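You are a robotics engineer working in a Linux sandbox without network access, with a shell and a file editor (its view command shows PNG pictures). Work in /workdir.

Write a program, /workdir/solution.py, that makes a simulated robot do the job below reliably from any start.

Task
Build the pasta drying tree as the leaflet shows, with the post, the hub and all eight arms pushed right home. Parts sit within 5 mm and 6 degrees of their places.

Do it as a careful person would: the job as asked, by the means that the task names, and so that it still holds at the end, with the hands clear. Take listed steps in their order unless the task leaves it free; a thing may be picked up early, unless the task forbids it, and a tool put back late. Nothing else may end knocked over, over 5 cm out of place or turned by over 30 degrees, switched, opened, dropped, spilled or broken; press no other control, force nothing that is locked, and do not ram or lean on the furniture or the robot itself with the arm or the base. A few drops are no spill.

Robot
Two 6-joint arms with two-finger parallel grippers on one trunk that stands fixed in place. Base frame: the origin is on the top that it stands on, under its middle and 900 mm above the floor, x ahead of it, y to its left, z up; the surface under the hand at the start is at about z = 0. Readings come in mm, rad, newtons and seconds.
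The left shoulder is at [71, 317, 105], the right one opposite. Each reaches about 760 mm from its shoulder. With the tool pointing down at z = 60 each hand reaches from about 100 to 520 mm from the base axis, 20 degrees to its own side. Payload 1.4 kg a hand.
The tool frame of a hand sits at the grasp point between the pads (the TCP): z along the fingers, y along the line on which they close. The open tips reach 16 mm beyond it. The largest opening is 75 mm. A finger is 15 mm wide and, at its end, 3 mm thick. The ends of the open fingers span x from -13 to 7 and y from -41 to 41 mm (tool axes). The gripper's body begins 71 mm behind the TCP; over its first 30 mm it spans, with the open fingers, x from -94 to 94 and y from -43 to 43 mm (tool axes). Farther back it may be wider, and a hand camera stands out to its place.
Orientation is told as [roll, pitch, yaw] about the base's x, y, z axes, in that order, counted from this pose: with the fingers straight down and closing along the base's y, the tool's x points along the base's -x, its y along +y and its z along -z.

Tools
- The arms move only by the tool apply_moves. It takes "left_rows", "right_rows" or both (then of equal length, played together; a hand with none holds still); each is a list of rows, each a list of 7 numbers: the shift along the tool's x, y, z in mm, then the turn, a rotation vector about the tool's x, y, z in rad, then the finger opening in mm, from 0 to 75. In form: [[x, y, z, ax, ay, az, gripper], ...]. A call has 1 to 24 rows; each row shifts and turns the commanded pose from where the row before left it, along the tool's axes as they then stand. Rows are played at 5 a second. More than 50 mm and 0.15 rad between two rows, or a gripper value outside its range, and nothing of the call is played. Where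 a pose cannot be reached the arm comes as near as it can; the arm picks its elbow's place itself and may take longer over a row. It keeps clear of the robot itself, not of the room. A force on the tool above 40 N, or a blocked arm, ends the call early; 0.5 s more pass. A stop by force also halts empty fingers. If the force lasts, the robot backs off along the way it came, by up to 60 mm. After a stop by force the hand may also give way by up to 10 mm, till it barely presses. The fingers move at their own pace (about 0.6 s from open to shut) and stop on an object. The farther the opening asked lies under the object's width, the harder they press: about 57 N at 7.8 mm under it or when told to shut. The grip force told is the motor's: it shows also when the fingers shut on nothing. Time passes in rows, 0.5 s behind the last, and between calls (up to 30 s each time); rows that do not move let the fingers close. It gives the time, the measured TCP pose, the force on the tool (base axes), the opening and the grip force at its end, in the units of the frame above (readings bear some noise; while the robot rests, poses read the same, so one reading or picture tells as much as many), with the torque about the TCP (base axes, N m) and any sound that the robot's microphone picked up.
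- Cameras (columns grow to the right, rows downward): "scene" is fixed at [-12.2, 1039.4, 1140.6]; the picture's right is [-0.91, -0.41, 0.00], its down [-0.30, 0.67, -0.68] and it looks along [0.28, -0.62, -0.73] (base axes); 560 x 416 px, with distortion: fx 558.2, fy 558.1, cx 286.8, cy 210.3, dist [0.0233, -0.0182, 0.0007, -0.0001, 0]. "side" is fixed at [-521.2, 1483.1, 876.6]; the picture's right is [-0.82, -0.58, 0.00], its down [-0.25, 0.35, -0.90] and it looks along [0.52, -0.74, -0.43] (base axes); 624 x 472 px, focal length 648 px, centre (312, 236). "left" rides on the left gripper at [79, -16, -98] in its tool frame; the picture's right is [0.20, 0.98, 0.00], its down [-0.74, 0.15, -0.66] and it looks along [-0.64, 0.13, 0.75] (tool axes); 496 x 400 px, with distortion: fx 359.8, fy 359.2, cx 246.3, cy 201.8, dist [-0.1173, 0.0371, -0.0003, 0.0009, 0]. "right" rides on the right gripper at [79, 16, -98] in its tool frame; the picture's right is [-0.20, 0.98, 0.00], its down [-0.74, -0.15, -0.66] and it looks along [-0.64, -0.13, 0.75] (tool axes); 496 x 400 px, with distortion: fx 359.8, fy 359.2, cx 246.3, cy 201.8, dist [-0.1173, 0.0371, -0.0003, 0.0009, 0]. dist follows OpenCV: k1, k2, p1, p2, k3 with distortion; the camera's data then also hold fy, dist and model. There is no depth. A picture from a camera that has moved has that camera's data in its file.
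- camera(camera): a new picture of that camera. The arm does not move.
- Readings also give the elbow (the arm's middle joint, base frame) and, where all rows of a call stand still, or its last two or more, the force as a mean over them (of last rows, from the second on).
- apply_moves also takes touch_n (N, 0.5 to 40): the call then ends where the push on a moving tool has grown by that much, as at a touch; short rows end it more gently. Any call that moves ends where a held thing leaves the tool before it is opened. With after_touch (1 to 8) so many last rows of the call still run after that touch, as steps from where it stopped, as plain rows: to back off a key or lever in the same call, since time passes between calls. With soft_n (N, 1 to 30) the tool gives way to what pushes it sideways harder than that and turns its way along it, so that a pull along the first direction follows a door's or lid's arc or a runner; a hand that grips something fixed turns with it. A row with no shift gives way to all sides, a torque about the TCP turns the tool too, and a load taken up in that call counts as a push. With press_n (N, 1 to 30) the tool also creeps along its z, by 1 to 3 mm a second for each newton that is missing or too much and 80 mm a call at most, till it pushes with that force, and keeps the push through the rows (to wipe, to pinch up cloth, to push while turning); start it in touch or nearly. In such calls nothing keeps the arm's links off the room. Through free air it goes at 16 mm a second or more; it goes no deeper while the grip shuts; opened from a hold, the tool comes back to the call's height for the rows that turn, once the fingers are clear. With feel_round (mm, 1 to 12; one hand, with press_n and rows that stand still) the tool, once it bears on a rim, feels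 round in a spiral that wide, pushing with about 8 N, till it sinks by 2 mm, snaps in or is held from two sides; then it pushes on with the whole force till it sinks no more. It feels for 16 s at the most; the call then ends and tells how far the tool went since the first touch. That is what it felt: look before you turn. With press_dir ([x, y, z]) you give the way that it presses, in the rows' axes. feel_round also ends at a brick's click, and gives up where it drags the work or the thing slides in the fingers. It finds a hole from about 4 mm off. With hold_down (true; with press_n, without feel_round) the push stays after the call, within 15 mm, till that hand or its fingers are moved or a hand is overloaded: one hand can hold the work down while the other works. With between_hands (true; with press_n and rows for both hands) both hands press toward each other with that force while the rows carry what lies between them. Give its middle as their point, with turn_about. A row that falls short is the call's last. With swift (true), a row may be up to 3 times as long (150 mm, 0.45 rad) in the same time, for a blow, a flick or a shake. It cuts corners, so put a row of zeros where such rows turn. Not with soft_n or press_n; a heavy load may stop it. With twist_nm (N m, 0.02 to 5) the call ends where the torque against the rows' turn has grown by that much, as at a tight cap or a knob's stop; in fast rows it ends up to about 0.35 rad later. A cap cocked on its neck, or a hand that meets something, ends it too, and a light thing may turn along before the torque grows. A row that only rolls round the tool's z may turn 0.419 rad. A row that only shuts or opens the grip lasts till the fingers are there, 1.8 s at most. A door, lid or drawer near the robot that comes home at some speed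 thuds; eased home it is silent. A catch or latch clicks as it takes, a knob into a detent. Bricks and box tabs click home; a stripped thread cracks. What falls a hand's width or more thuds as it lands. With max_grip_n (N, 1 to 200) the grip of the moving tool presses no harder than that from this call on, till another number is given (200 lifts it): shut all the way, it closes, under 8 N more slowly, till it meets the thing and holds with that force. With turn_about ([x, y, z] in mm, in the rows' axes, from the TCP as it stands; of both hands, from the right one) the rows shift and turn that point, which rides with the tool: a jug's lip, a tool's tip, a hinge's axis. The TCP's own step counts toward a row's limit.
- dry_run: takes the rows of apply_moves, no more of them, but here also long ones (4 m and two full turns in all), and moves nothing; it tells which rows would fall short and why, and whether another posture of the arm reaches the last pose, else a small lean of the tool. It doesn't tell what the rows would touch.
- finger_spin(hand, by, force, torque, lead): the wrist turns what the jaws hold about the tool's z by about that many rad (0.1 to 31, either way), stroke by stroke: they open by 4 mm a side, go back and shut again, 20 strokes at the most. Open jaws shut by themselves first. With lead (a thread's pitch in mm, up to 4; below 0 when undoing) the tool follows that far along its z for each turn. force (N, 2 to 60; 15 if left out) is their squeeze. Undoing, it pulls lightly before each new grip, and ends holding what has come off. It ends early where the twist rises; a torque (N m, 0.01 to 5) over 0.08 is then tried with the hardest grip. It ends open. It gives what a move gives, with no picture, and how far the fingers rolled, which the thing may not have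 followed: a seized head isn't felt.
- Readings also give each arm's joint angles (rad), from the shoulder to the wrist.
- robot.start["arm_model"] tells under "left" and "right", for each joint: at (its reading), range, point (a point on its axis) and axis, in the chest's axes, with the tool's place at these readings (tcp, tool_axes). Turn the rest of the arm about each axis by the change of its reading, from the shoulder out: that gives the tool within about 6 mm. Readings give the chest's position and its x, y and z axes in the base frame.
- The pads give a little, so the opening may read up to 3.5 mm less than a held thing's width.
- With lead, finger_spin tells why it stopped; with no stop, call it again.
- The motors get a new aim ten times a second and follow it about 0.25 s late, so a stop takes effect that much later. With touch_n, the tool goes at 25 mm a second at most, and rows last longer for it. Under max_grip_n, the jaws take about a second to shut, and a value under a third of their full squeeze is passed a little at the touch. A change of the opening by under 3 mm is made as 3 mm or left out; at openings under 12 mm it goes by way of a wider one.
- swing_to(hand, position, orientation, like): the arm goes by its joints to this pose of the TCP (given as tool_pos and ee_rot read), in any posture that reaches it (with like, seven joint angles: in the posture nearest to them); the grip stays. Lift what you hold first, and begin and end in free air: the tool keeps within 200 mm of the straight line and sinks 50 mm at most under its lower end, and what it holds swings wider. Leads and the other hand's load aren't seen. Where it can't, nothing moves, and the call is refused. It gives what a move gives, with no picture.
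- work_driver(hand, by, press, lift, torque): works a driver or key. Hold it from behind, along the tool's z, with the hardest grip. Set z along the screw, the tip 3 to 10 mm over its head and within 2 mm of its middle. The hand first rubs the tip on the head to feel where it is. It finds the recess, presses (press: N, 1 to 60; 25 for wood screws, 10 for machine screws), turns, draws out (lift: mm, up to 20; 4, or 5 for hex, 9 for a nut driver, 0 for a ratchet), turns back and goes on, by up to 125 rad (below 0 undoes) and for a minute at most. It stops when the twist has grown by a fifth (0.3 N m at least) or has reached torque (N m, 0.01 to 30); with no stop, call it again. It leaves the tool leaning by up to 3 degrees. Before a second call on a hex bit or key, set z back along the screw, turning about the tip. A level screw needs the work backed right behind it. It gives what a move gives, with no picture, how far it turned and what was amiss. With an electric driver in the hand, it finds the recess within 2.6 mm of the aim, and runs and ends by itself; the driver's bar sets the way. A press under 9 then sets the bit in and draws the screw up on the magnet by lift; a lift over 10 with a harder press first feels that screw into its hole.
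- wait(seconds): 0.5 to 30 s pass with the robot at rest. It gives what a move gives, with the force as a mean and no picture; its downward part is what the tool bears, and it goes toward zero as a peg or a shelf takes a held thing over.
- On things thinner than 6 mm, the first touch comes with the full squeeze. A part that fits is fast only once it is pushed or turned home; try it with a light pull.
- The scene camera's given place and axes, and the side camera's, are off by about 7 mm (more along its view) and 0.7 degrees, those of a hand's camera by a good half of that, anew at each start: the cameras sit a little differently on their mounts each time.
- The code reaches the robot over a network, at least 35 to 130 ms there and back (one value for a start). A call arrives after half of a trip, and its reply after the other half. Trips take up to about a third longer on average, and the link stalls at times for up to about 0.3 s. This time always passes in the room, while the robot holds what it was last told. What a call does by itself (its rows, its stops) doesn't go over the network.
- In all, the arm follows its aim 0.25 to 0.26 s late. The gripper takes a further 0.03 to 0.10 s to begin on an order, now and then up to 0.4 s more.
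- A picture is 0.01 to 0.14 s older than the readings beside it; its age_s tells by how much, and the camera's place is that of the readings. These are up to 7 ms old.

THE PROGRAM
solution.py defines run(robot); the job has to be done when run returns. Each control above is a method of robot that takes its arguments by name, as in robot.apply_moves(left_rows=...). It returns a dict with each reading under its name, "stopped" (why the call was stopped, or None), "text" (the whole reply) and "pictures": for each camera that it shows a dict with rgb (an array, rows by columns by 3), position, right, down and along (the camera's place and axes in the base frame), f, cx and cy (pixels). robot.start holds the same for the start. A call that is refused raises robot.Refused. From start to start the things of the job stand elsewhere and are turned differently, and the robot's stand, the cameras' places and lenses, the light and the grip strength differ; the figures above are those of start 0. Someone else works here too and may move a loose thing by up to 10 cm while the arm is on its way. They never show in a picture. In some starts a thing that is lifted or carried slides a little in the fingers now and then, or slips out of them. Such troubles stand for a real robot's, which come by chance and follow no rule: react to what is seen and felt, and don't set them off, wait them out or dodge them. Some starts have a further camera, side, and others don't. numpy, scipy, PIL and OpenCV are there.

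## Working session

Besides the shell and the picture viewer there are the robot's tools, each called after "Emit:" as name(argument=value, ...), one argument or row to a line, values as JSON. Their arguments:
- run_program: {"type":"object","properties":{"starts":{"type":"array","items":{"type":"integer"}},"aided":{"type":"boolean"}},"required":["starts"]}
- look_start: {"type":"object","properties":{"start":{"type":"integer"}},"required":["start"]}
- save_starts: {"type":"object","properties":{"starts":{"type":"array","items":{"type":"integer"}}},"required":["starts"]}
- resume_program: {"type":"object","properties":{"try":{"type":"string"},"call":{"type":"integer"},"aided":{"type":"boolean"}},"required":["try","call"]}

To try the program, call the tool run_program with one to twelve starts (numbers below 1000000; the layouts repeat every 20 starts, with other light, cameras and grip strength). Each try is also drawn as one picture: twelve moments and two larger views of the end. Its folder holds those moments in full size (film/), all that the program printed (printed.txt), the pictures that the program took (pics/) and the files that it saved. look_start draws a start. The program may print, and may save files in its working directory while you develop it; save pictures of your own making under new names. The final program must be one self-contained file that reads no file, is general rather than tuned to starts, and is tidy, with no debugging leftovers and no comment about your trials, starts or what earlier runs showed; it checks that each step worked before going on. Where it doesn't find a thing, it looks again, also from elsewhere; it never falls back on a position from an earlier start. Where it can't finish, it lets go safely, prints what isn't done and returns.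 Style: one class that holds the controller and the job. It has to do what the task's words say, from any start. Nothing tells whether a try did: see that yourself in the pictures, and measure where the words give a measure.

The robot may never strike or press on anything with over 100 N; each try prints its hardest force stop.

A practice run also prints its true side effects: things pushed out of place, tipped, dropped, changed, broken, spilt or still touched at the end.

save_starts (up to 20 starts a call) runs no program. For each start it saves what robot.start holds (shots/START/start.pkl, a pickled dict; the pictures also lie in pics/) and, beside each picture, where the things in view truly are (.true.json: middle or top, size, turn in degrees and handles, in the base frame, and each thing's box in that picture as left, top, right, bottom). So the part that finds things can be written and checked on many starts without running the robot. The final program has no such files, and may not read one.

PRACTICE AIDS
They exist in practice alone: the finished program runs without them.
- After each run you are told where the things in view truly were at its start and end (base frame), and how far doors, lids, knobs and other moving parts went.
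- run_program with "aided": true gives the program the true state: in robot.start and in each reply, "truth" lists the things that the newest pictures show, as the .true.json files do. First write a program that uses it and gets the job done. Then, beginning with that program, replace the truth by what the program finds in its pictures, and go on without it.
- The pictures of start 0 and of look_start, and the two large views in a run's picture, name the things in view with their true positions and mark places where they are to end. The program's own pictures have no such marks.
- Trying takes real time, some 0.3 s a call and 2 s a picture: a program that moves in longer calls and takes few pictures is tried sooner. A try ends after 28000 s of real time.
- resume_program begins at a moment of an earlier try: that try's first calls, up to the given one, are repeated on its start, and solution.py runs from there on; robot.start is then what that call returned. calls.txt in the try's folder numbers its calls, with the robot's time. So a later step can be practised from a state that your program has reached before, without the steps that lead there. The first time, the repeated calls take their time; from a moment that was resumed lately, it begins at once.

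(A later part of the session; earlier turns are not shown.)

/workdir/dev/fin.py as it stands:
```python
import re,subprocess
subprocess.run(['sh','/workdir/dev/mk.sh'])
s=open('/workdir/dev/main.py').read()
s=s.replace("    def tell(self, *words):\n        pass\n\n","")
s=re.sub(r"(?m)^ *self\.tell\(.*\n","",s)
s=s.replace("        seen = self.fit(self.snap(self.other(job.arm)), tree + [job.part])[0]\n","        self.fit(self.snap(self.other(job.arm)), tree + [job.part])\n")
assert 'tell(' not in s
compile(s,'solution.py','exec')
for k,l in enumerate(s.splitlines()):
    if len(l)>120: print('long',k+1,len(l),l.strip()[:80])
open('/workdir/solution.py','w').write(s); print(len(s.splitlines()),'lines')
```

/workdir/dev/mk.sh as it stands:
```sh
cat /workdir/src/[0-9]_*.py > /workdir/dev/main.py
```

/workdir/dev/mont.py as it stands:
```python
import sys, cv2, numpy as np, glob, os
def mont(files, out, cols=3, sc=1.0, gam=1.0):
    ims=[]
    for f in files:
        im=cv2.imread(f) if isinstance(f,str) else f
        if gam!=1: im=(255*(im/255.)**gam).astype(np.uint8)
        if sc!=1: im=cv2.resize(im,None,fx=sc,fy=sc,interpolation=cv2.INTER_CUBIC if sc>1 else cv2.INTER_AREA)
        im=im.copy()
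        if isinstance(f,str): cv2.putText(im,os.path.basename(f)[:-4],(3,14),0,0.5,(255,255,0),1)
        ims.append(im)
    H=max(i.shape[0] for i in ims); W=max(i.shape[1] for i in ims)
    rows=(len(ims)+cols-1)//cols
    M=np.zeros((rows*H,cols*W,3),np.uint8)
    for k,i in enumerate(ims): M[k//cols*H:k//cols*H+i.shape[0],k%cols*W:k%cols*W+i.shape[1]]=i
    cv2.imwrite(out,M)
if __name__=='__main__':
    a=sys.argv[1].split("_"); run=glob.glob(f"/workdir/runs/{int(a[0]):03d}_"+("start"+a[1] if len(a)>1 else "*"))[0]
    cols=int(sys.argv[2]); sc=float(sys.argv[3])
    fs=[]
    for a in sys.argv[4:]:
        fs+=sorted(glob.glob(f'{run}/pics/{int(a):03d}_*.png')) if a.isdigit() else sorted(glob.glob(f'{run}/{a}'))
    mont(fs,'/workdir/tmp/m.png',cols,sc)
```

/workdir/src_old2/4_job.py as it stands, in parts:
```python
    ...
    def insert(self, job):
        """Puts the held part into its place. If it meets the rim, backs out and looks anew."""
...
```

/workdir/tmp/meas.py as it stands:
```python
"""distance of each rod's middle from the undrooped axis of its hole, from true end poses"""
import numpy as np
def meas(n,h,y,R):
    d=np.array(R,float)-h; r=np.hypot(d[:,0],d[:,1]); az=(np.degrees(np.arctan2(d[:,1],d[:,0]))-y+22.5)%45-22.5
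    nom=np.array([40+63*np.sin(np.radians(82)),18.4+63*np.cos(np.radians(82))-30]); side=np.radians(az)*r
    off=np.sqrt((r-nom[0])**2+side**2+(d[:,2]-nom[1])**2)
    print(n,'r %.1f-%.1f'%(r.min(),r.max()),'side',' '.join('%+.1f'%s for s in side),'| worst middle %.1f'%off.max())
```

```bash
cd /workdir; ls runs/046_start223/pics | grep png | sort -n | sed -n 20,62p | tr '\n' ' '; python - <<'E'
import sys,glob,os
sys.path.insert(0,'dev')
from mont import mont
fs=sorted([f for f in glob.glob('runs/046_start223/pics/*.png') if 108<=int(os.path.basename(f).split('_')[0])<=290],key=lambda f:int(os.path.basename(f).split('_')[0]))
print(len(fs))
mont(fs[:16],'tmp/m.png',4,0.8); mont(fs[16:32],'tmp/m2.png',4,0.8)
E
```

```text
080_right.png 084_right.png 087_right.png 101_left.png 113_right.png 116_right.png 125_right.png 129_right.png 132_left.png 136_left.png 143_left.png 144_right.png 153_left.png 158_left.png 171_right.png 174_left.png 177_left.png 185_left.png 186_right.png 200_left.png 206_left.png 218_right.png 222_left.png 225_left.png 232_left.png 233_right.png 241_left.png 247_left.png 260_right.png 263_left.png 266_left.png 274_left.png 275_right.png 288_left.png 294_left.png 307_left.png 311_right.png 320_left.png 323_left.png 331_left.png 339_right.png 340_right.png 347_left.png 30
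```

View /workdir/tmp/m.png

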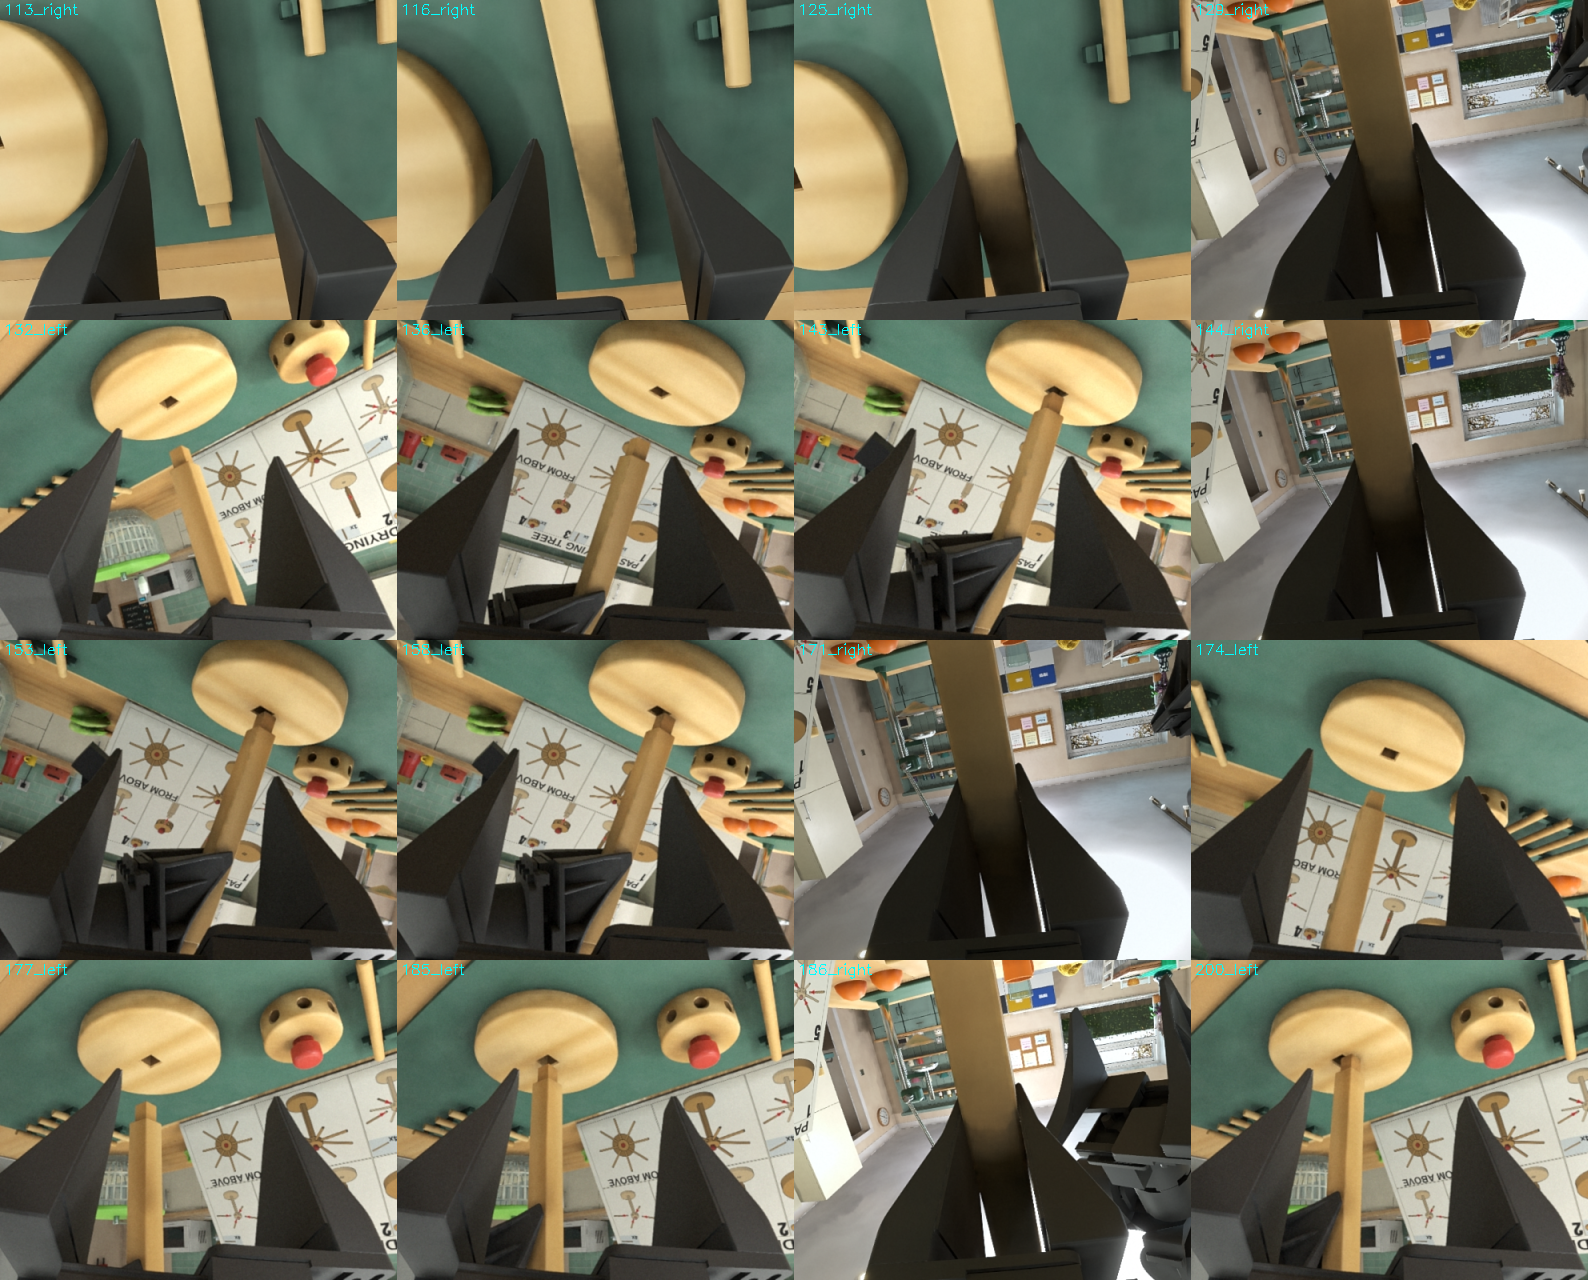

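View /workdir/tmp/m2.png

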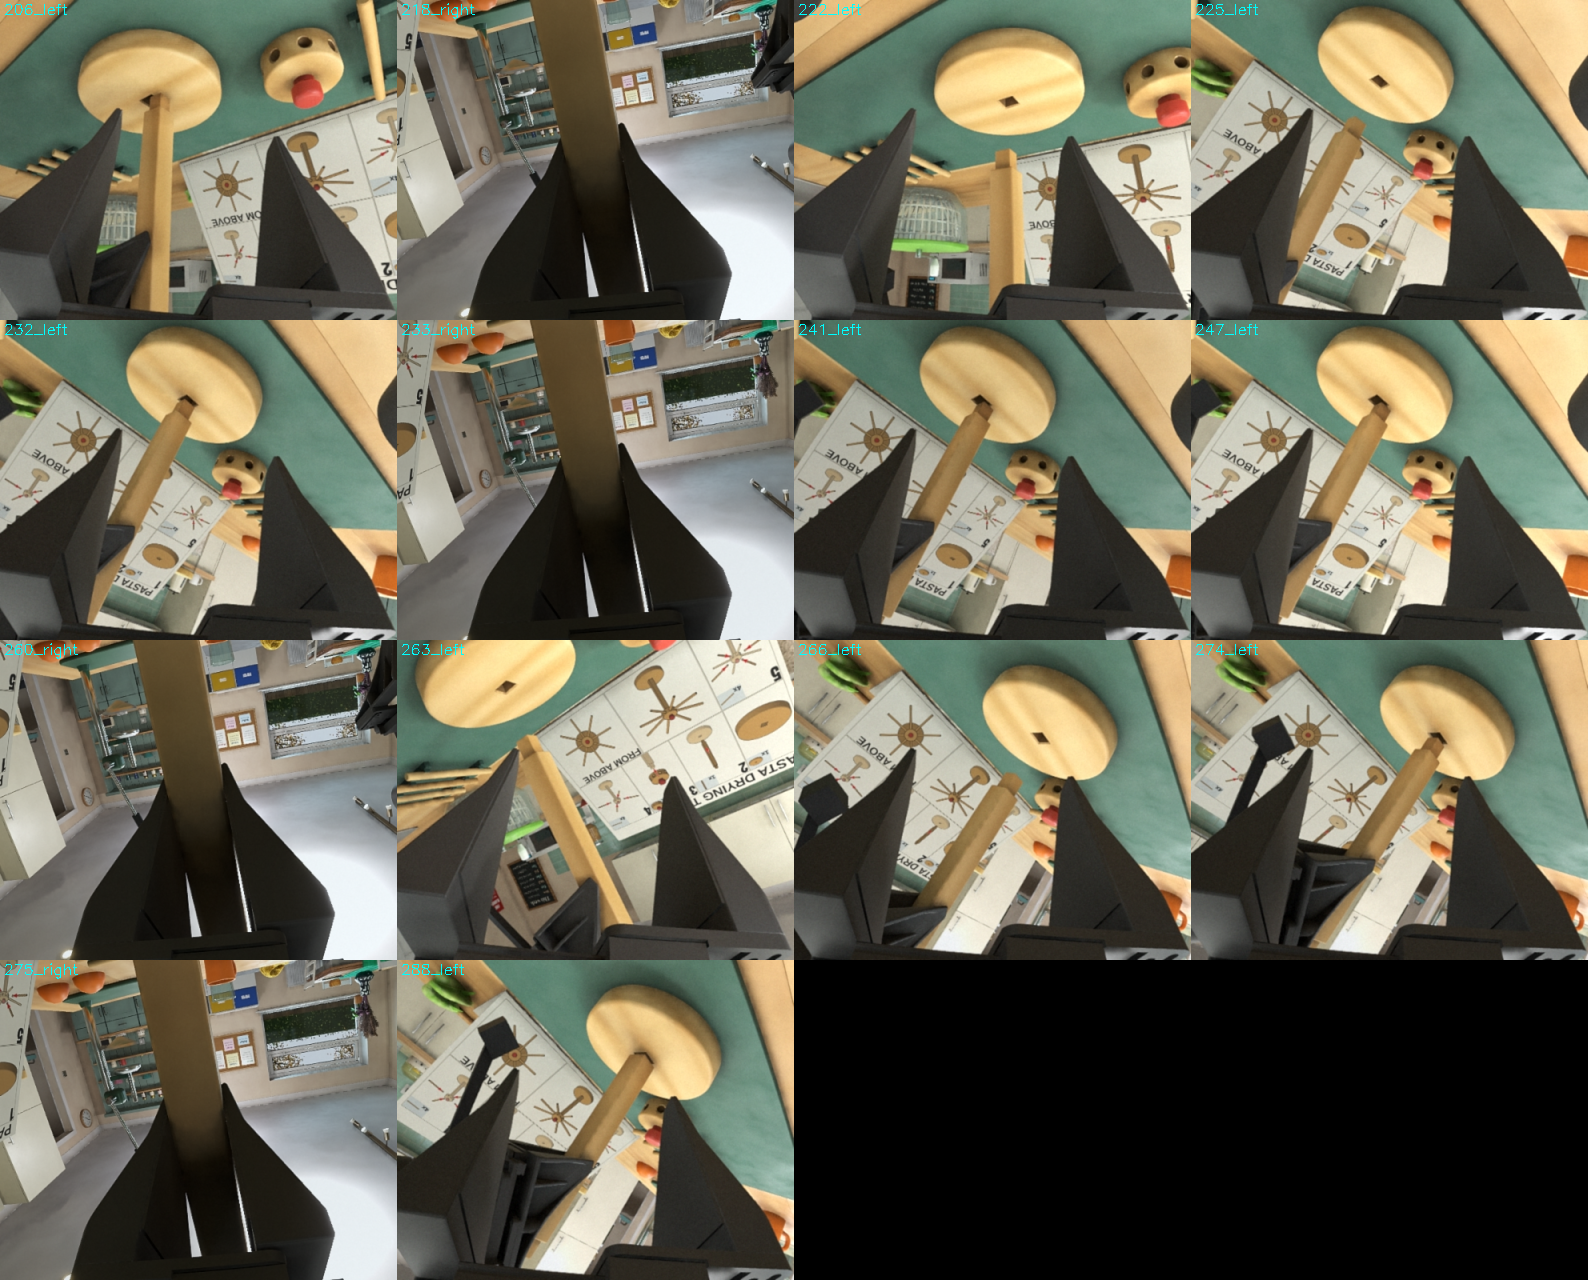

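```bash
cd /workdir; sh dev/mk.sh; cp dev/hack.py solution.py; head -8 solution.py; grep -c "class Late" solution.py
```

```text
import os
os.environ['OMP_NUM_THREADS']=os.environ['OPENBLAS_NUM_THREADS']='1'
import sys; sys.path.insert(0,'/workdir/dev')
from dbg import *
import main
def which(robot):
    for n in range(100,140):
        s=pickle.load(open(f'/workdir/shots/{n}/start.pkl','rb'))
1
```

Emit:
run_program(
  starts=[119,120,121,122],
  aided=true,
)

```text
start 119: the program ran to its end; ended at 1561 s after 946 calls; force stops 0; side effects: none; picture: runs/047_start119/film.png
truly, at the start (base frame, mm): drying tree post middle [360.0, 70.0, 20.0], turned -90.0 degrees; drying tree hub middle [416.0, 371.0, 38.0], turned -34.0 degrees; drying arm middle [420.0, 444.0, 24.0], turned -90.0 degrees; drying arm middle [420.0, 488.0, 24.0], turned -90.0 degrees; drying arm middle [420.0, 532.0, 24.0], turned -90.0 degrees; drying arm middle [420.0, 576.0, 24.0], turned -90.0 degrees; drying arm middle [420.0, -6.0, 24.0], turned -90.0 degrees; drying arm middle [420.0, -50.0, 24.0], turned -90.0 degrees; drying arm middle [420.0, -94.0, 24.0], turned -90.0 degrees; drying arm middle [420.0, -138.0, 24.0], turned -90.0 degrees; pasta dough piece middle [320.0, -360.0, 8.0], turned 100.0 degrees; bean cup middle [289.0, 799.0, 35.0], turned 120.0 degrees; salad spinner lid middle [658.0, -220.0, 143.0], turned to -0.0 degrees (shut 0.0, open 100.0); spinner basket middle [660.0, -220.0, 57.0], turned to 0.0 degrees (shut 0.0, open 360.0); salad spinner middle [669.0, -220.0, 70.0], turned -90.0 degrees; salad spinner crank middle [707.0, -220.0, 184.0], turned to 0.0 degrees (shut 0.0, open 360.0)
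truly, at the end (base frame, mm): drying tree post middle [382.0, 183.0, 144.0], turned -100.0 degrees; drying tree hub middle [383.0, 183.0, 284.0], turned -100.0 degrees; drying arm middle [401.0, 285.0, 277.0], turned -13.0 degrees; drying arm middle [322.0, 267.0, 277.0], turned -152.0 degrees; drying arm middle [281.0, 199.0, 277.0], turned -96.0 degrees; drying arm middle [466.0, 244.0, 277.0], turned -57.0 degrees; drying arm middle [365.0, 81.0, 277.0], turned -7.0 degrees; drying arm middle [484.0, 167.0, 277.0], turned 105.0 degrees; drying arm middle [299.0, 122.0, 277.0], turned -62.0 degrees; drying arm middle [443.0, 100.0, 277.0], turned 39.0 degrees; pasta dough piece middle [320.0, -360.0, 8.0], turned 100.0 degrees; bean cup middle [289.0, 799.0, 35.0], turned 120.0 degrees; green pastry board middle [365.0, 220.0, 12.0], turned -90.0 degrees
truly, parts that move: salad spinner lid turns from 0 (shut) to 100 (open) degrees: -0 at the start, -0 to -0 on the way, -0 at the end; spinner basket turns from 0 (shut) to 360 (open) degrees: 0 at the start, 0 to 0 on the way, 0 at the end; salad spinner crank turns from 0 (shut) to 360 (open) degrees: 0 at the start, 0 to 0 on the way, 0 at the end; middle bench drawer slides from 0 (shut) to 330 (open) mm: 0 at the start, 0 to 0 on the way, 0 at the end
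Setback: there is no clear way for the left arm.
real 1643 s, cpu 362 s

start 120: the program ran to its end; ended at 1702 s after 1068 calls; force stops 0; side effects: none; picture: runs/047_start120/film.png
truly, at the start (base frame, mm): drying tree post middle [360.0, 70.0, 20.0], turned -90.0 degrees; drying tree hub middle [440.0, 365.0, 38.0], turned -90.0 degrees; drying arm middle [420.0, 444.0, 24.0], turned -90.0 degrees; drying arm middle [420.0, 488.0, 24.0], turned -90.0 degrees; drying arm middle [420.0, 532.0, 24.0], turned -90.0 degrees; drying arm middle [420.0, 576.0, 24.0], turned -90.0 degrees; drying arm middle [420.0, -6.0, 24.0], turned -90.0 degrees; drying arm middle [420.0, -50.0, 24.0], turned -90.0 degrees; drying arm middle [420.0, -94.0, 24.0], turned -90.0 degrees; drying arm middle [420.0, -138.0, 24.0], turned -90.0 degrees; pasta dough piece middle [320.0, -360.0, 8.0], turned 100.0 degrees; salad spinner lid middle [658.0, -220.0, 143.0], turned to -0.0 degrees (shut 0.0, open 100.0); spinner basket middle [660.0, -220.0, 57.0], turned to 0.0 degrees (shut 0.0, open 360.0); salad spinner middle [669.0, -220.0, 70.0], turned -90.0 degrees; bean cup middle [289.0, 799.0, 35.0], turned 120.0 degrees; salad spinner crank middle [707.0, -220.0, 184.0], turned to 0.0 degrees (shut 0.0, open 360.0)
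truly, at the end (base frame, mm): drying tree post middle [366.0, 195.0, 144.0], turned 172.0 degrees; drying tree hub middle [366.0, 195.0, 284.0], turned -97.0 degrees; drying arm middle [302.0, 276.0, 277.0], turned -149.0 degrees; drying arm middle [379.0, 298.0, 277.0], turned 16.0 degrees; drying arm middle [263.0, 208.0, 277.0], turned -90.0 degrees; drying arm middle [447.0, 259.0, 277.0], turned -55.0 degrees; drying arm middle [352.0, 93.0, 278.0], turned -4.0 degrees; drying arm middle [468.0, 182.0, 277.0], turned 106.0 degrees; drying arm middle [429.0, 114.0, 277.0], turned 41.0 degrees; drying arm middle [284.0, 133.0, 278.0], turned -60.0 degrees; pasta dough piece middle [320.0, -360.0, 8.0], turned 100.0 degrees; bean cup middle [289.0, 799.0, 35.0], turned 120.0 degrees
truly, parts that move: salad spinner lid turns from 0 (shut) to 100 (open) degrees: -0 at the start, -0 to -0 on the way, -0 at the end; spinner basket turns from 0 (shut) to 360 (open) degrees: 0 at the start, 0 to 0 on the way, 0 at the end; salad spinner crank turns from 0 (shut) to 360 (open) degrees: 0 at the start, 0 to 0 on the way, 0 at the end
real 1753 s, cpu 399 s

start 121: the program ran to its end; ended at 1782 s after 1066 calls; force stops 0; side effects: none; picture: runs/047_start121/film.png
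truly, at the start (base frame, mm): drying tree post middle [360.0, 20.0, 20.0], turned -90.0 degrees; drying tree hub middle [485.0, 276.0, 38.0], turned 10.0 degrees; drying arm middle [420.0, 394.0, 24.0], turned -90.0 degrees; drying arm middle [420.0, 438.0, 24.0], turned -90.0 degrees; drying arm middle [420.0, 482.0, 24.0], turned -90.0 degrees; drying arm middle [420.0, 526.0, 24.0], turned -90.0 degrees; drying arm middle [420.0, -56.0, 24.0], turned -90.0 degrees; drying arm middle [420.0, -100.0, 24.0], turned -90.0 degrees; drying arm middle [420.0, -144.0, 24.0], turned -90.0 degrees; drying arm middle [420.0, -188.0, 24.0], turned -90.0 degrees; green pastry board middle [365.0, 170.0, 12.0], turned -90.0 degrees; drying tree foot middle [325.0, 170.0, 21.0], turned -90.0 degrees; pasta dough piece middle [320.0, -410.0, 8.0], turned 100.0 degrees; drying tree leaflet middle [640.0, 250.0, 133.0], turned -90.0 degrees; salad spinner lid middle [658.0, -270.0, 143.0], turned to -0.0 degrees (shut 0.0, open 100.0); spinner basket middle [660.0, -270.0, 57.0], turned to 0.0 degrees (shut 0.0, open 360.0)
truly, at the end (base frame, mm): drying tree post middle [354.0, 142.0, 144.0], turned -8.0 degrees; drying tree hub middle [354.0, 142.0, 284.0], turned -8.0 degrees; drying arm middle [437.0, 204.0, 277.0], turned -57.0 degrees; drying arm middle [368.0, 244.0, 277.0], turned 16.0 degrees; drying arm middle [292.0, 224.0, 277.0], turned -150.0 degrees; drying arm middle [252.0, 157.0, 277.0], turned -96.0 degrees; drying arm middle [340.0, 40.0, 277.0], turned -4.0 degrees; drying arm middle [456.0, 128.0, 277.0], turned 106.0 degrees; drying arm middle [417.0, 60.0, 277.0], turned 42.0 degrees; drying arm middle [272.0, 79.0, 277.0], turned -60.0 degrees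; pasta dough piece middle [320.0, -410.0, 8.0], turned 100.0 degrees; bean cup middle [289.0, 749.0, 35.0], turned 120.0 degrees
truly, parts that move: salad spinner lid turns from 0 (shut) to 100 (open) degrees: -0 at the start, -0 to -0 on the way, -0 at the end; spinner basket turns from 0 (shut) to 360 (open) degrees: 0 at the start, 0 to 0 on the way, 0 at the end; salad spinner crank turns from 0 (shut) to 360 (open) degrees: 0 at the start, 0 to 0 on the way, 0 at the end
real 1732 s, cpu 399 s

start 122: the program ran to its end; ended at 1836 s after 1080 calls; force stops 0; side effects: none; picture: runs/047_start122/film.png
truly, at the start (base frame, mm): drying tree post middle [360.0, 70.0, 20.0], turned -90.0 degrees; drying tree hub middle [440.0, 365.0, 38.0], turned -90.0 degrees; drying arm middle [420.0, 444.0, 24.0], turned -90.0 degrees; drying arm middle [420.0, 488.0, 24.0], turned -90.0 degrees; drying arm middle [420.0, 532.0, 24.0], turned -90.0 degrees; drying arm middle [420.0, 576.0, 24.0], turned -90.0 degrees; drying arm middle [420.0, -6.0, 24.0], turned -90.0 degrees; drying arm middle [420.0, -50.0, 24.0], turned -90.0 degrees; drying arm middle [420.0, -94.0, 24.0], turned -90.0 degrees; drying arm middle [420.0, -138.0, 24.0], turned -90.0 degrees; pasta dough piece middle [320.0, -360.0, 8.0], turned 100.0 degrees; salad spinner lid middle [658.0, -220.0, 143.0], turned to -0.0 degrees (shut 0.0, open 100.0); spinner basket middle [660.0, -220.0, 57.0], turned to 0.0 degrees (shut 0.0, open 360.0); salad spinner middle [669.0, -220.0, 70.0], turned -90.0 degrees; bean cup middle [289.0, 799.0, 35.0], turned 120.0 degrees; salad spinner crank middle [707.0, -220.0, 184.0], turned to 0.0 degrees (shut 0.0, open 360.0)
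truly, at the end (base frame, mm): drying tree post middle [381.0, 188.0, 144.0], turned 80.0 degrees; drying tree hub middle [381.0, 188.0, 284.0], turned -101.0 degrees; drying arm middle [324.0, 274.0, 277.0], turned -154.0 degrees; drying arm middle [280.0, 210.0, 277.0], turned -94.0 degrees; drying arm middle [402.0, 289.0, 277.0], turned 12.0 degrees; drying arm middle [467.0, 246.0, 277.0], turned -59.0 degrees; drying arm middle [359.0, 87.0, 277.0], turned -9.0 degrees; drying arm middle [482.0, 169.0, 277.0], turned -124.0 degrees; drying arm middle [295.0, 131.0, 277.0], turned -64.0 degrees; drying arm middle [437.0, 102.0, 277.0], turned 36.0 degrees; pasta dough piece middle [320.0, -360.0, 8.0], turned 100.0 degrees; bean cup middle [289.0, 799.0, 35.0], turned 120.0 degrees
truly, parts that move: salad spinner lid turns from 0 (shut) to 100 (open) degrees: -0 at the start, -0 to -0 on the way, -0 at the end; spinner basket turns from 0 (shut) to 360 (open) degrees: 0 at the start, 0 to 0 on the way, 0 at the end; salad spinner crank turns from 0 (shut) to 360 (open) degrees: 0 at the start, 0 to 0 on the way, 0 at the end
real 1816 s, cpu 437 s
```

```bash
cd /workdir; python dev/fin.py; cmp solution.py dev/final_v4.py && echo same; cat > tmp/m047.py <<'E'
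from meas import meas
meas(119,[383,183,284],-100,[[401,285,277],[322,267,277],[281,199,277],[466,244,277],[365,81,277],[484,167,277],[299,122,277],[443,100,277]])
meas(120,[366,195,284],-97,[[302,276,277],[379,298,277],[263,208,277],[447,259,277],[352,93,278],[468,182,277],[429,114,277],[284,133,278]])
meas(121,[354,142,284],-8,[[437,204,277],[368,244,277],[292,224,277],[252,157,277],[340,40,277],[456,128,277],[417,60,277],[272,79,277]])
meas(122,[381,188,284],-101,[[324,274,277],[280,210,277],[402,289,277],[467,246,277],[359,87,277],[482,169,277],[295,131,277],[437,102,277]])
E
cd tmp; python m047.py; cd ..; for s in 119 120 121 122; do echo == $s; grep -n -A3 -E "HACK|Setback" runs/047_start$s/out.txt | cut -c1-170 | head -24; done
```

```text
1830 lines
same
119 r 102.3-103.8 side -0.0 +1.8 +2.0 +2.4 -0.0 +1.8 +1.8 +1.5 | worst middle 4.8
120 r 102.6-103.8 side +0.6 -0.4 -0.4 +0.6 -1.5 -0.5 -0.2 -1.6 | worst middle 4.4
121 r 102.8-103.6 side -0.4 +0.3 +0.2 -0.7 +0.3 +0.3 +1.0 +1.0 | worst middle 4.4
122 r 102.6-103.7 side -0.8 -2.3 -1.3 -0.0 -2.3 +0.6 -0.8 -1.7 | worst middle 4.9
== 119
257:HACK late 2
258-job again rod 2 left 3.1359359300557053
259-== mark 441 job t 1161.3
260:Setback: there is no clear way for the left arm.
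261-== mark 445 job t 1177.5
262-look 446 r    | 0 0.4s
263-look 449 l foot:1.5 post:1.0 hub:0.7 rod3:0.9 rod4:1.0 rod6:0.8 rod8:1.7 rod10:0.8   | 9 1.4s
--
267:HACK late 5
268-job again rod 5 left 38.45426263415686
269-== mark 452 job t 1196.2
270-look 458 l foot:1.6 post:1.4 rod3:2.0 rod4:2.1 rod5:2.0 rod6:1.9   | 47 1.2s
--
277:HACK late 6
278-job again rod 6 left 32.06541911274457
279-== mark 472 job t 1244.0
280-look 475 l post:1.7 hub:2.4 rod3:2.2 rod4:2.7 rod5:1.8 rod7:2.9 rod9:2.2 rod10:3.6   | 30 0.9s
== 120
272:HACK late 6
273-job again rod 6 left 26.950021604006555
274-== mark 468 job t 1236.7
275-look 474 l post:0.6 hub:0.6 rod4:0.5 rod5:0.8 rod6:0.5 rod7:0.6 rod9:0.8 rod10:0.6   | 5 1.4s
--
282:HACK late 9
283-job again rod 9 right 35.21070991521748
284-== mark 488 job t 1284.3
285-look 494 r foot:0.4 rod7:1.7 rod8:1.6 rod9:1.7   | 7 1.3s
--
294:HACK late 1
295-job again hub 1 left 15.265443618794812
296-== mark 514 job t 1350.7
297-look 520 l hub:2.3 rod5:2.3 rod6:1.7 rod8:3.1 rod9:3.0   | 24 1.0s
== 121
269:HACK late 3
270-job again rod 3 left 23.88739536908666
271-== mark 477 job t 1287.0
272-look 482 l rod5:2.1 rod6:1.8   | 6 1.4s
--
280:HACK late 4
281-job again rod 4 left 46.90595999037817
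282-== mark 500 job t 1349.6
283-look 506 l foot:3.5 rod5:1.4 rod6:1.9   | 8 1.1s
--
291:HACK late 7
292-job again rod 7 right 45.97245030378596
293-== mark 524 job t 1416.3
294-look 528 r rod3:1.2 rod4:0.5 rod7:1.9 rod10:2.0   | 32 0.9s
== 122
273:HACK late 8
274-job again rod 8 right 46.06309321086623
275-== mark 474 job t 1294.3
276-look 479 r post:2.4 hub:2.4 rod5:2.1 rod9:1.7 rod10:2.3   | 17 1.0s
--
285:HACK late 6
286-job again rod 6 left 28.565884583536917
287-== mark 496 job t 1355.4
288-look 502 l post:1.0 hub:1.1 rod4:1.7 rod5:1.2 rod6:1.3 rod8:2.2 rod9:1.4 rod10:3.1   | 28-rod5,rod10 26-rod10 4 5.1s
--
296:HACK late 2
297-job again rod 2 right 7.154168242383811
298-== mark 520 job t 1431.2
299-look 525 r rod3:1.6 rod7:1.3 rod10:1.2   | 18 1.1s
```

```bash
cd /workdir; tail -60 runs/047_start122/out.txt | cut -c1-220; sed -n 1,200p dev/dbg.py | cut -c1-200 | head -120
```

```text
look 607 l foot:0.6 post:0.5 rod3:0.8   | 7 1.0s
   nudged 1 [ 0.42 -0.08  0.53] 0.21
      TRUE -0.6 +0.0 +1.3 -2.2 +1.3 -1.4 +2.3 +4.4 hub [381. 188. 284.] -101.0
   nudge 0.21 14.0 0.1
straighten 5 left 13.2 72.0 [ 0.7  -0.16 -0.69] 0.59
      TRUE -0.6 +0.0 +1.3 -2.2 +1.3 -1.4 +2.3 +4.4 hub [381. 188. 284.] -101.0
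look 612 l foot:2.2 post:2.2 hub:2.4 rod3:3.4 rod4:2.7 rod5:1.5 rod6:1.9   | 22 1.0s
look 614 l foot:2.0 post:1.6 hub:1.5 rod3:2.0 rod4:1.8 rod6:1.3   | 22 1.0s
   nudge -3.22 14.0 0.0
look 622 l foot:0.3 post:0.3 rod3:0.2 rod4:0.3 rod5:0.2   | 1 0.8s
   nudged 3 [-0.67  0.03  1.91] 0.16
      TRUE -0.6 +0.0 +1.3 +1.4 +1.3 -1.4 +2.3 +4.4 hub [381. 188. 284.] -101.0
   nudge 0.16 14.0 0.1
straighten 7 right 12.3 72.0 [ 0.59  0.44 -0.67] 0.0
      TRUE -0.6 +0.0 +1.3 +1.4 +1.3 -1.4 +2.3 +4.4 hub [381. 188. 284.] -101.0
look 629 r post:2.1 hub:1.8 rod5:1.9 rod6:2.0 rod8:1.4 rod10:1.6   | 6 1.0s
look 631 r post:1.4 hub:1.4 rod5:1.2 rod6:1.6 rod8:1.0 rod10:1.7   | 14 0.7s
   nudge -2.92 13.9 0.0
look 636 r post:1.1 hub:1.2 rod4:1.6 rod5:1.1 rod8:0.8 rod10:1.1   | 7 1.1s
   nudged 0 [ 1.88 -0.23 -1.3 ] -0.02
      TRUE -0.6 +0.0 +1.3 +1.4 +2.3 +0.8 +2.3 +4.4 hub [381. 188. 284.] -101.0
   nudge -0.02 13.9 0.1
straighten 9 left 9.5 72.0 [ 0.73 -0.21 -0.65] 0.59
      TRUE -0.6 +0.0 +1.3 +1.4 +2.3 +0.8 +2.3 +4.4 hub [381. 188. 284.] -101.0
look 644 l rod10:0.7   | 1 0.4s
look 646 l rod10:0.2   | 1 0.4s
   nudge 3.07 14.0 0.1
look 653 l rod10:0.3   | 0 0.3s
   nudged 2 [-0.47 -0.53  1.26] 0.17
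      TRUE -0.6 +0.0 +1.3 +0.8 +2.3 +0.8 +2.3 +1.7 hub [381. 188. 284.] -101.0
   nudge 0.17 14.0 0.0
== mark 655 job t 1749.5
look 656 r    | 0 0.7s
look 659 l hub:1.2 rod3:1.1 rod5:1.0 rod7:1.4 rod8:1.1 rod10:1.4   | 3 3.2s
look 663 r post:1.5 hub:1.5 rod5:1.2 rod6:1.5 rod8:1.3 rod9:1.4 rod10:1.4   | 4 1.9s
look 665 l post:0.8 hub:0.6 rod3:0.6 rod4:1.2 rod6:0.7 rod10:2.1   | 3 2.4s
look 667 r hub:0.1 rod5:0.2 rod6:0.1 rod7:1.0 rod8:0.7 rod9:1.3 rod10:1.8   | 9 1.6s
look 669 l foot:1.8 hub:1.3 rod3:1.4 rod4:1.3 rod5:1.6 rod6:0.8 rod9:1.4   | 16 1.3s
look 671 r post:2.3 rod4:2.7 rod5:1.4 rod6:2.9 rod8:1.6 rod9:2.2   | 14 0.9s
look 674 l hub:0.9 rod4:0.6 rod7:0.7   | 2 0.9s
   inspect 2 8 0.1 0.65 0
         hub [381. 188. 284.] yaw -101.0 tilt 0 | r102.8 dz-7 az-11 tilt85
   inspect 3 8 0.9 0.72 0
         hub [381. 188. 284.] yaw -101.0 tilt 0 | r103.7 dz-7 az34 tilt95
   inspect 4 8 1.2 0.63 0
         hub [381. 188. 284.] yaw -101.0 tilt 0 | r103.2 dz-7 az78 tilt85
   inspect 5 8 1.3 0.75 0
         hub [381. 188. 284.] yaw -101.0 tilt 0 | r103.2 dz-7 az124 tilt85
   inspect 6 8 1.3 0.4 0
         hub [381. 188. 284.] yaw -101.0 tilt 0 | r103.4 dz-7 az168 tilt85
   inspect 7 8 0.9 0.6 0
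         hub [381. 188. 284.] yaw -101.0 tilt 0 | r103.2 dz-7 az-146 tilt85
   inspect 8 8 -0.0 0.29 0
         hub [381. 188. 284.] yaw -101.0 tilt 0 | r103.4 dz-7 az-102 tilt85
   inspect 9 8 0.8 0.49 0
         hub [381. 188. 284.] yaw -101.0 tilt 0 | r102.6 dz-7 az-57 tilt85
   aside [-1.23 -1.13  0.35 -0.77  0.17 -0.66  0.61  0.56]
      TRUE -0.6 +0.0 +1.3 +0.8 +2.3 +0.8 +2.3 +1.7 hub [381. 188. 284.] -101.0
   aside [-1.23 -1.13  0.35 -0.77  0.17 -0.66  0.61  0.56]
      TRUE -0.6 +0.0 +1.3 +0.8 +2.3 +0.8 +2.3 +1.7 hub [381. 188. 284.] -101.0
"""Development harness: logs calls, draws overlays, saves checkpoints."""
import sys, pickle, time, copy, os, traceback
import numpy as np, cv2
sys.path.insert(0,'/workdir/dev')
import main
from main import *
np.set_printoptions(suppress=True, precision=2, linewidth=200)
class Proxy:
    def __init__(s, robot):
        s._r=robot; s.log=[('start',{},robot.start)]; s.start=robot.start; s.Refused=robot.Refused; s.f=open('log.pkl','wb'); pickle.dump(s.log[0],s.f)
    def __getattr__(s, name):
        f=getattr(s._r,name)
        def call(**kw):
            r=f(**kw)
            if name=='dry_run':
                if 'every row' not in r['text']: print('   dry',r['text'][:200].replace('hand would fall short','')) 
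                return r
            pickle.dump((name,kw,{**r,'pictures':{c:{**p,'rgb':None} for c,p in (r.get('pictures') or {}).items()}}),s.f); s.f.flush(); s.log.append((name,kw,{k:v for k,v in r.items() if k not in('pic
            extra={k:v for k,v in r.items() if not k.startswith(('left_','right_','chest')) and 'joints allow' not in k and k not in ('stopped','text','pictures','truth','time_s','taken','stops so far
            if r.get('stopped') or extra: print('   !',len(s.log)-1,r.get('stopped'),extra)
            return r
        return call
def overlay(b, shot, sc=2):
    im=cv2.resize(shot.image[:,:,::-1].clip(0,255).astype(np.uint8),None,fx=sc,fy=sc,interpolation=cv2.INTER_CUBIC)
    for e in b.edges(shot,b.known()+[shot.arm]):
        b.locate_edge(shot,e,3); hit=e.found&(abs(e.offset)<0.8+e.noise)
        for p,h in zip((e.pixels+.5)*sc-.5,hit): cv2.circle(im,tuple(np.round(p).astype(int)),1,(255,0,0) if h else (0,0,255),-1)
    return im
import copyreg
def _mk(): return Rec()
copyreg.pickle(Rec,lambda r:(_mk,(),r.__dict__))
def upgrade(d):
    from types import SimpleNamespace as SN
    m={id(x):Rec(**x.__dict__) for x in d['arms']+d['parts']}
    f=lambda v:[f(x) for x in v] if isinstance(v,list) else m.get(id(v),v)
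    for r in m.values(): r.__dict__.update({k:f(v) for k,v in r.__dict__.items()})
    return {k:f(v) for k,v in d.items()}
def state(b):
    return {k:v for k,v in b.__dict__.items() if k not in('robot','reply','last')}
class Dev(TreeBuilder):
    def __init__(s, robot, ckpt=None):
        os.makedirs('ov',exist_ok=True); os.makedirs('st',exist_ok=True)
        p=Proxy(robot); s.base_call=0
        if ckpt:
            s.__dict__.update(pickle.load(open(ckpt,"rb"))); s.robot=p; s.base_call=int(os.path.basename(ckpt)[:4]); s.reply=robot.start
            for a in s.arms: a.__dict__.setdefault('parking',radians([85*np.sign(a.links[0][1,3]),-120,105,75,0,0]))
        else: super().__init__(p)
    @property
    def n(s): return len(s.robot.log)-1+s.base_call
    def mark(s,tag=''):
        pickle.dump(state(s),open('st/%04d%s.pkl'%(s.n,tag),'wb'))
        if tag: print('== mark',s.n,tag,'t',s.reply.get('time_s'))
    def shot(s,arm,pic):
        s.last=TreeBuilder.shot(s,arm,pic); return s.last
    def nm(s,p): return p.kind+str(s.parts.index(p)) if p.kind=='rod' else p.kind
    def look(s,arm,*a,**k):
        s.mark(); t=time.process_time(); s.fits=[]
        before=s.eye(arm); P=[None if p.T is None else inv(before)@s.where(p) for p in s.parts]
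        snap=s.snapshot(); ab=[p.absent for p in s.parts]
        seen=super().look(arm,*a,**k); e=s.eye(arm)
        d=[(s.nm(p),'new' if T is None else round(float(norm((inv(e)@s.where(p)-T)[:3,3])),1)) for p,T in zip(s.parts,P) if p in seen]
        lost=[s.nm(p) for p,T in zip(s.parts,P) if T is not None and p.T is None]
        ab=[s.nm(p) for p,a in zip(s.parts,ab) if p.absent>a]
        print('look',s.n,arm.name[0],' '.join('%s:%s'%x for x in d),'LOST %s'%lost if lost else '','ABSENT %s'%ab if ab else '','| '+' '.join(s.fits),'%.1fs'%(time.process_time()-t))
        cv2.imwrite('ov/%04d.jpg'%s.n,overlay(s,s.last,1.5),[1,85]); s.spy()
        return seen
    def fit(s,shot,things,**k):
        r=super().fit(shot,things,**k)
        if not k: s.__dict__.setdefault('fits',[]).append('%.0f'%shot.surprise+('-'+','.join(s.nm(p) for p in r[1] if p.kind!='hand') if r[1] else ''))
        return r
    def spy(s):
        """tells when a loose part has truly moved"""
        r=s.robot.log[-1][2]; old=s.__dict__.setdefault('spied',[])
        for x in r.get('truth') or []:
            if x['name'].startswith('drying') and 'leaflet' not in x['name'] and x['centre'][2]<60 and not (s.job and s.job.arm.held and x['name'].endswith({'rod':'arm'}.get(s.job.part.kind,s.job.part
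                if not any(n==x['name'] and norm(np.subtract(c,x['centre']))<8 for n,c in old):
                    old.append((x['name'],x['centre']))
                    if len(old)>11: print('   TRUE new place',x['name'],x['centre'],x.get('yaw'),x.get('tilt'))
    def tell(s,*w):
        if w[0]=='trouble':
            if not isinstance(w[1],RuntimeError): traceback.print_exc(file=sys.stdout)
            return
        print(*w)
        if w[0].strip() in ('inspect','lag','ready') and s.truth(): print('        ',s.truth(s.job.place if s.job else s.places[w[1]]))
        if w[0].strip() in ('aside','nudged','straighten'): s.sides()
    def sides(s):
        t=[r['truth'] for n,k,r in s.robot.log[-12:] if n=='camera' and r.get('truth') and any(x['name'].endswith('hub') for x in r['truth'])]
        if not t: return
        t=t[-1]; hub=[x for x in t if x['name'].endswith('hub')][0]; h=np.array(hub['centre']); y=hub['yaw']; H=s.where(s.hub); out=[]
        for pl in s.places[2:]:
            c=h+(H@pl.seats[0,0])[:3,3]-H[:3,3]-30*Z
            x=[x for x in t if x['name']=='drying arm' and norm(x['centre']-c)<25]
            if not x: out.append('   ?'); continue
            d=np.array(x[0]['centre'])-h; a=np.degrees(np.arctan2(d[1],d[0])); out.append('%+.1f'%-(np.radians((a-y+22.5)%45-22.5)*np.hypot(*d[:2])))
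        print('      TRUE',' '.join(out),'hub',h,y)
    def truth(s,place=None):
        for n,k,r in s.robot.log[::-1]:
            if n=='camera': return trod(s,r,(s.where(s.hub)@place.seats[0,0])[:3,3] if place and place.kind=='rod' else None) if r.get('truth') else None
    def advance(s):
        s.mark('job'); super().advance()
    def dump(s):
        for p in s.known():
            T=s.where(p); G=s.motion(p); C=inv(screw(T))@G; sd=np.sqrt(np.diag(C@s.cov@C.T))*[1,1,1,57.3,57.3,57.3]
            print('  ',s.nm(p),T[:3,3],'z',T[:3,2],'x',T[:3,0],'sd',sd)
        for a in s.arms:
            print('  ',a.name,np.degrees(a.errors[:30]).reshape(5,6).round(2).tolist(),a.errors[30:]*np.r_[1,1,1,57.3,57.3,57.3,1,1,1,57.3,57.3,57.3,1])
    def save(s): pass
def guard(f):
    def run(robot):
        box=[]; out=sys.stdout; sys.stdout=open('out.txt','w',buffering=1); t=time.time()
        try: f(robot,box)
        except Exception: traceback.print_exc(file=sys.stdout)
        finally:
            if box: box[0].save()
            sys.stdout.close(); sys.stdout=out
            L=open('out.txt').read().splitlines()
            print('\n'.join([l[:150] for l in L if l.startswith(('Set','Not','Trace')) or 'Error' in l][:14]+['real %.0f s, cpu %.0f s'%(time.time()-t,time.process_time())]))
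    return run
def tru(b,names=('post','hub','foot')):
    r=b.robot.log[-1][2]; out=[]
```

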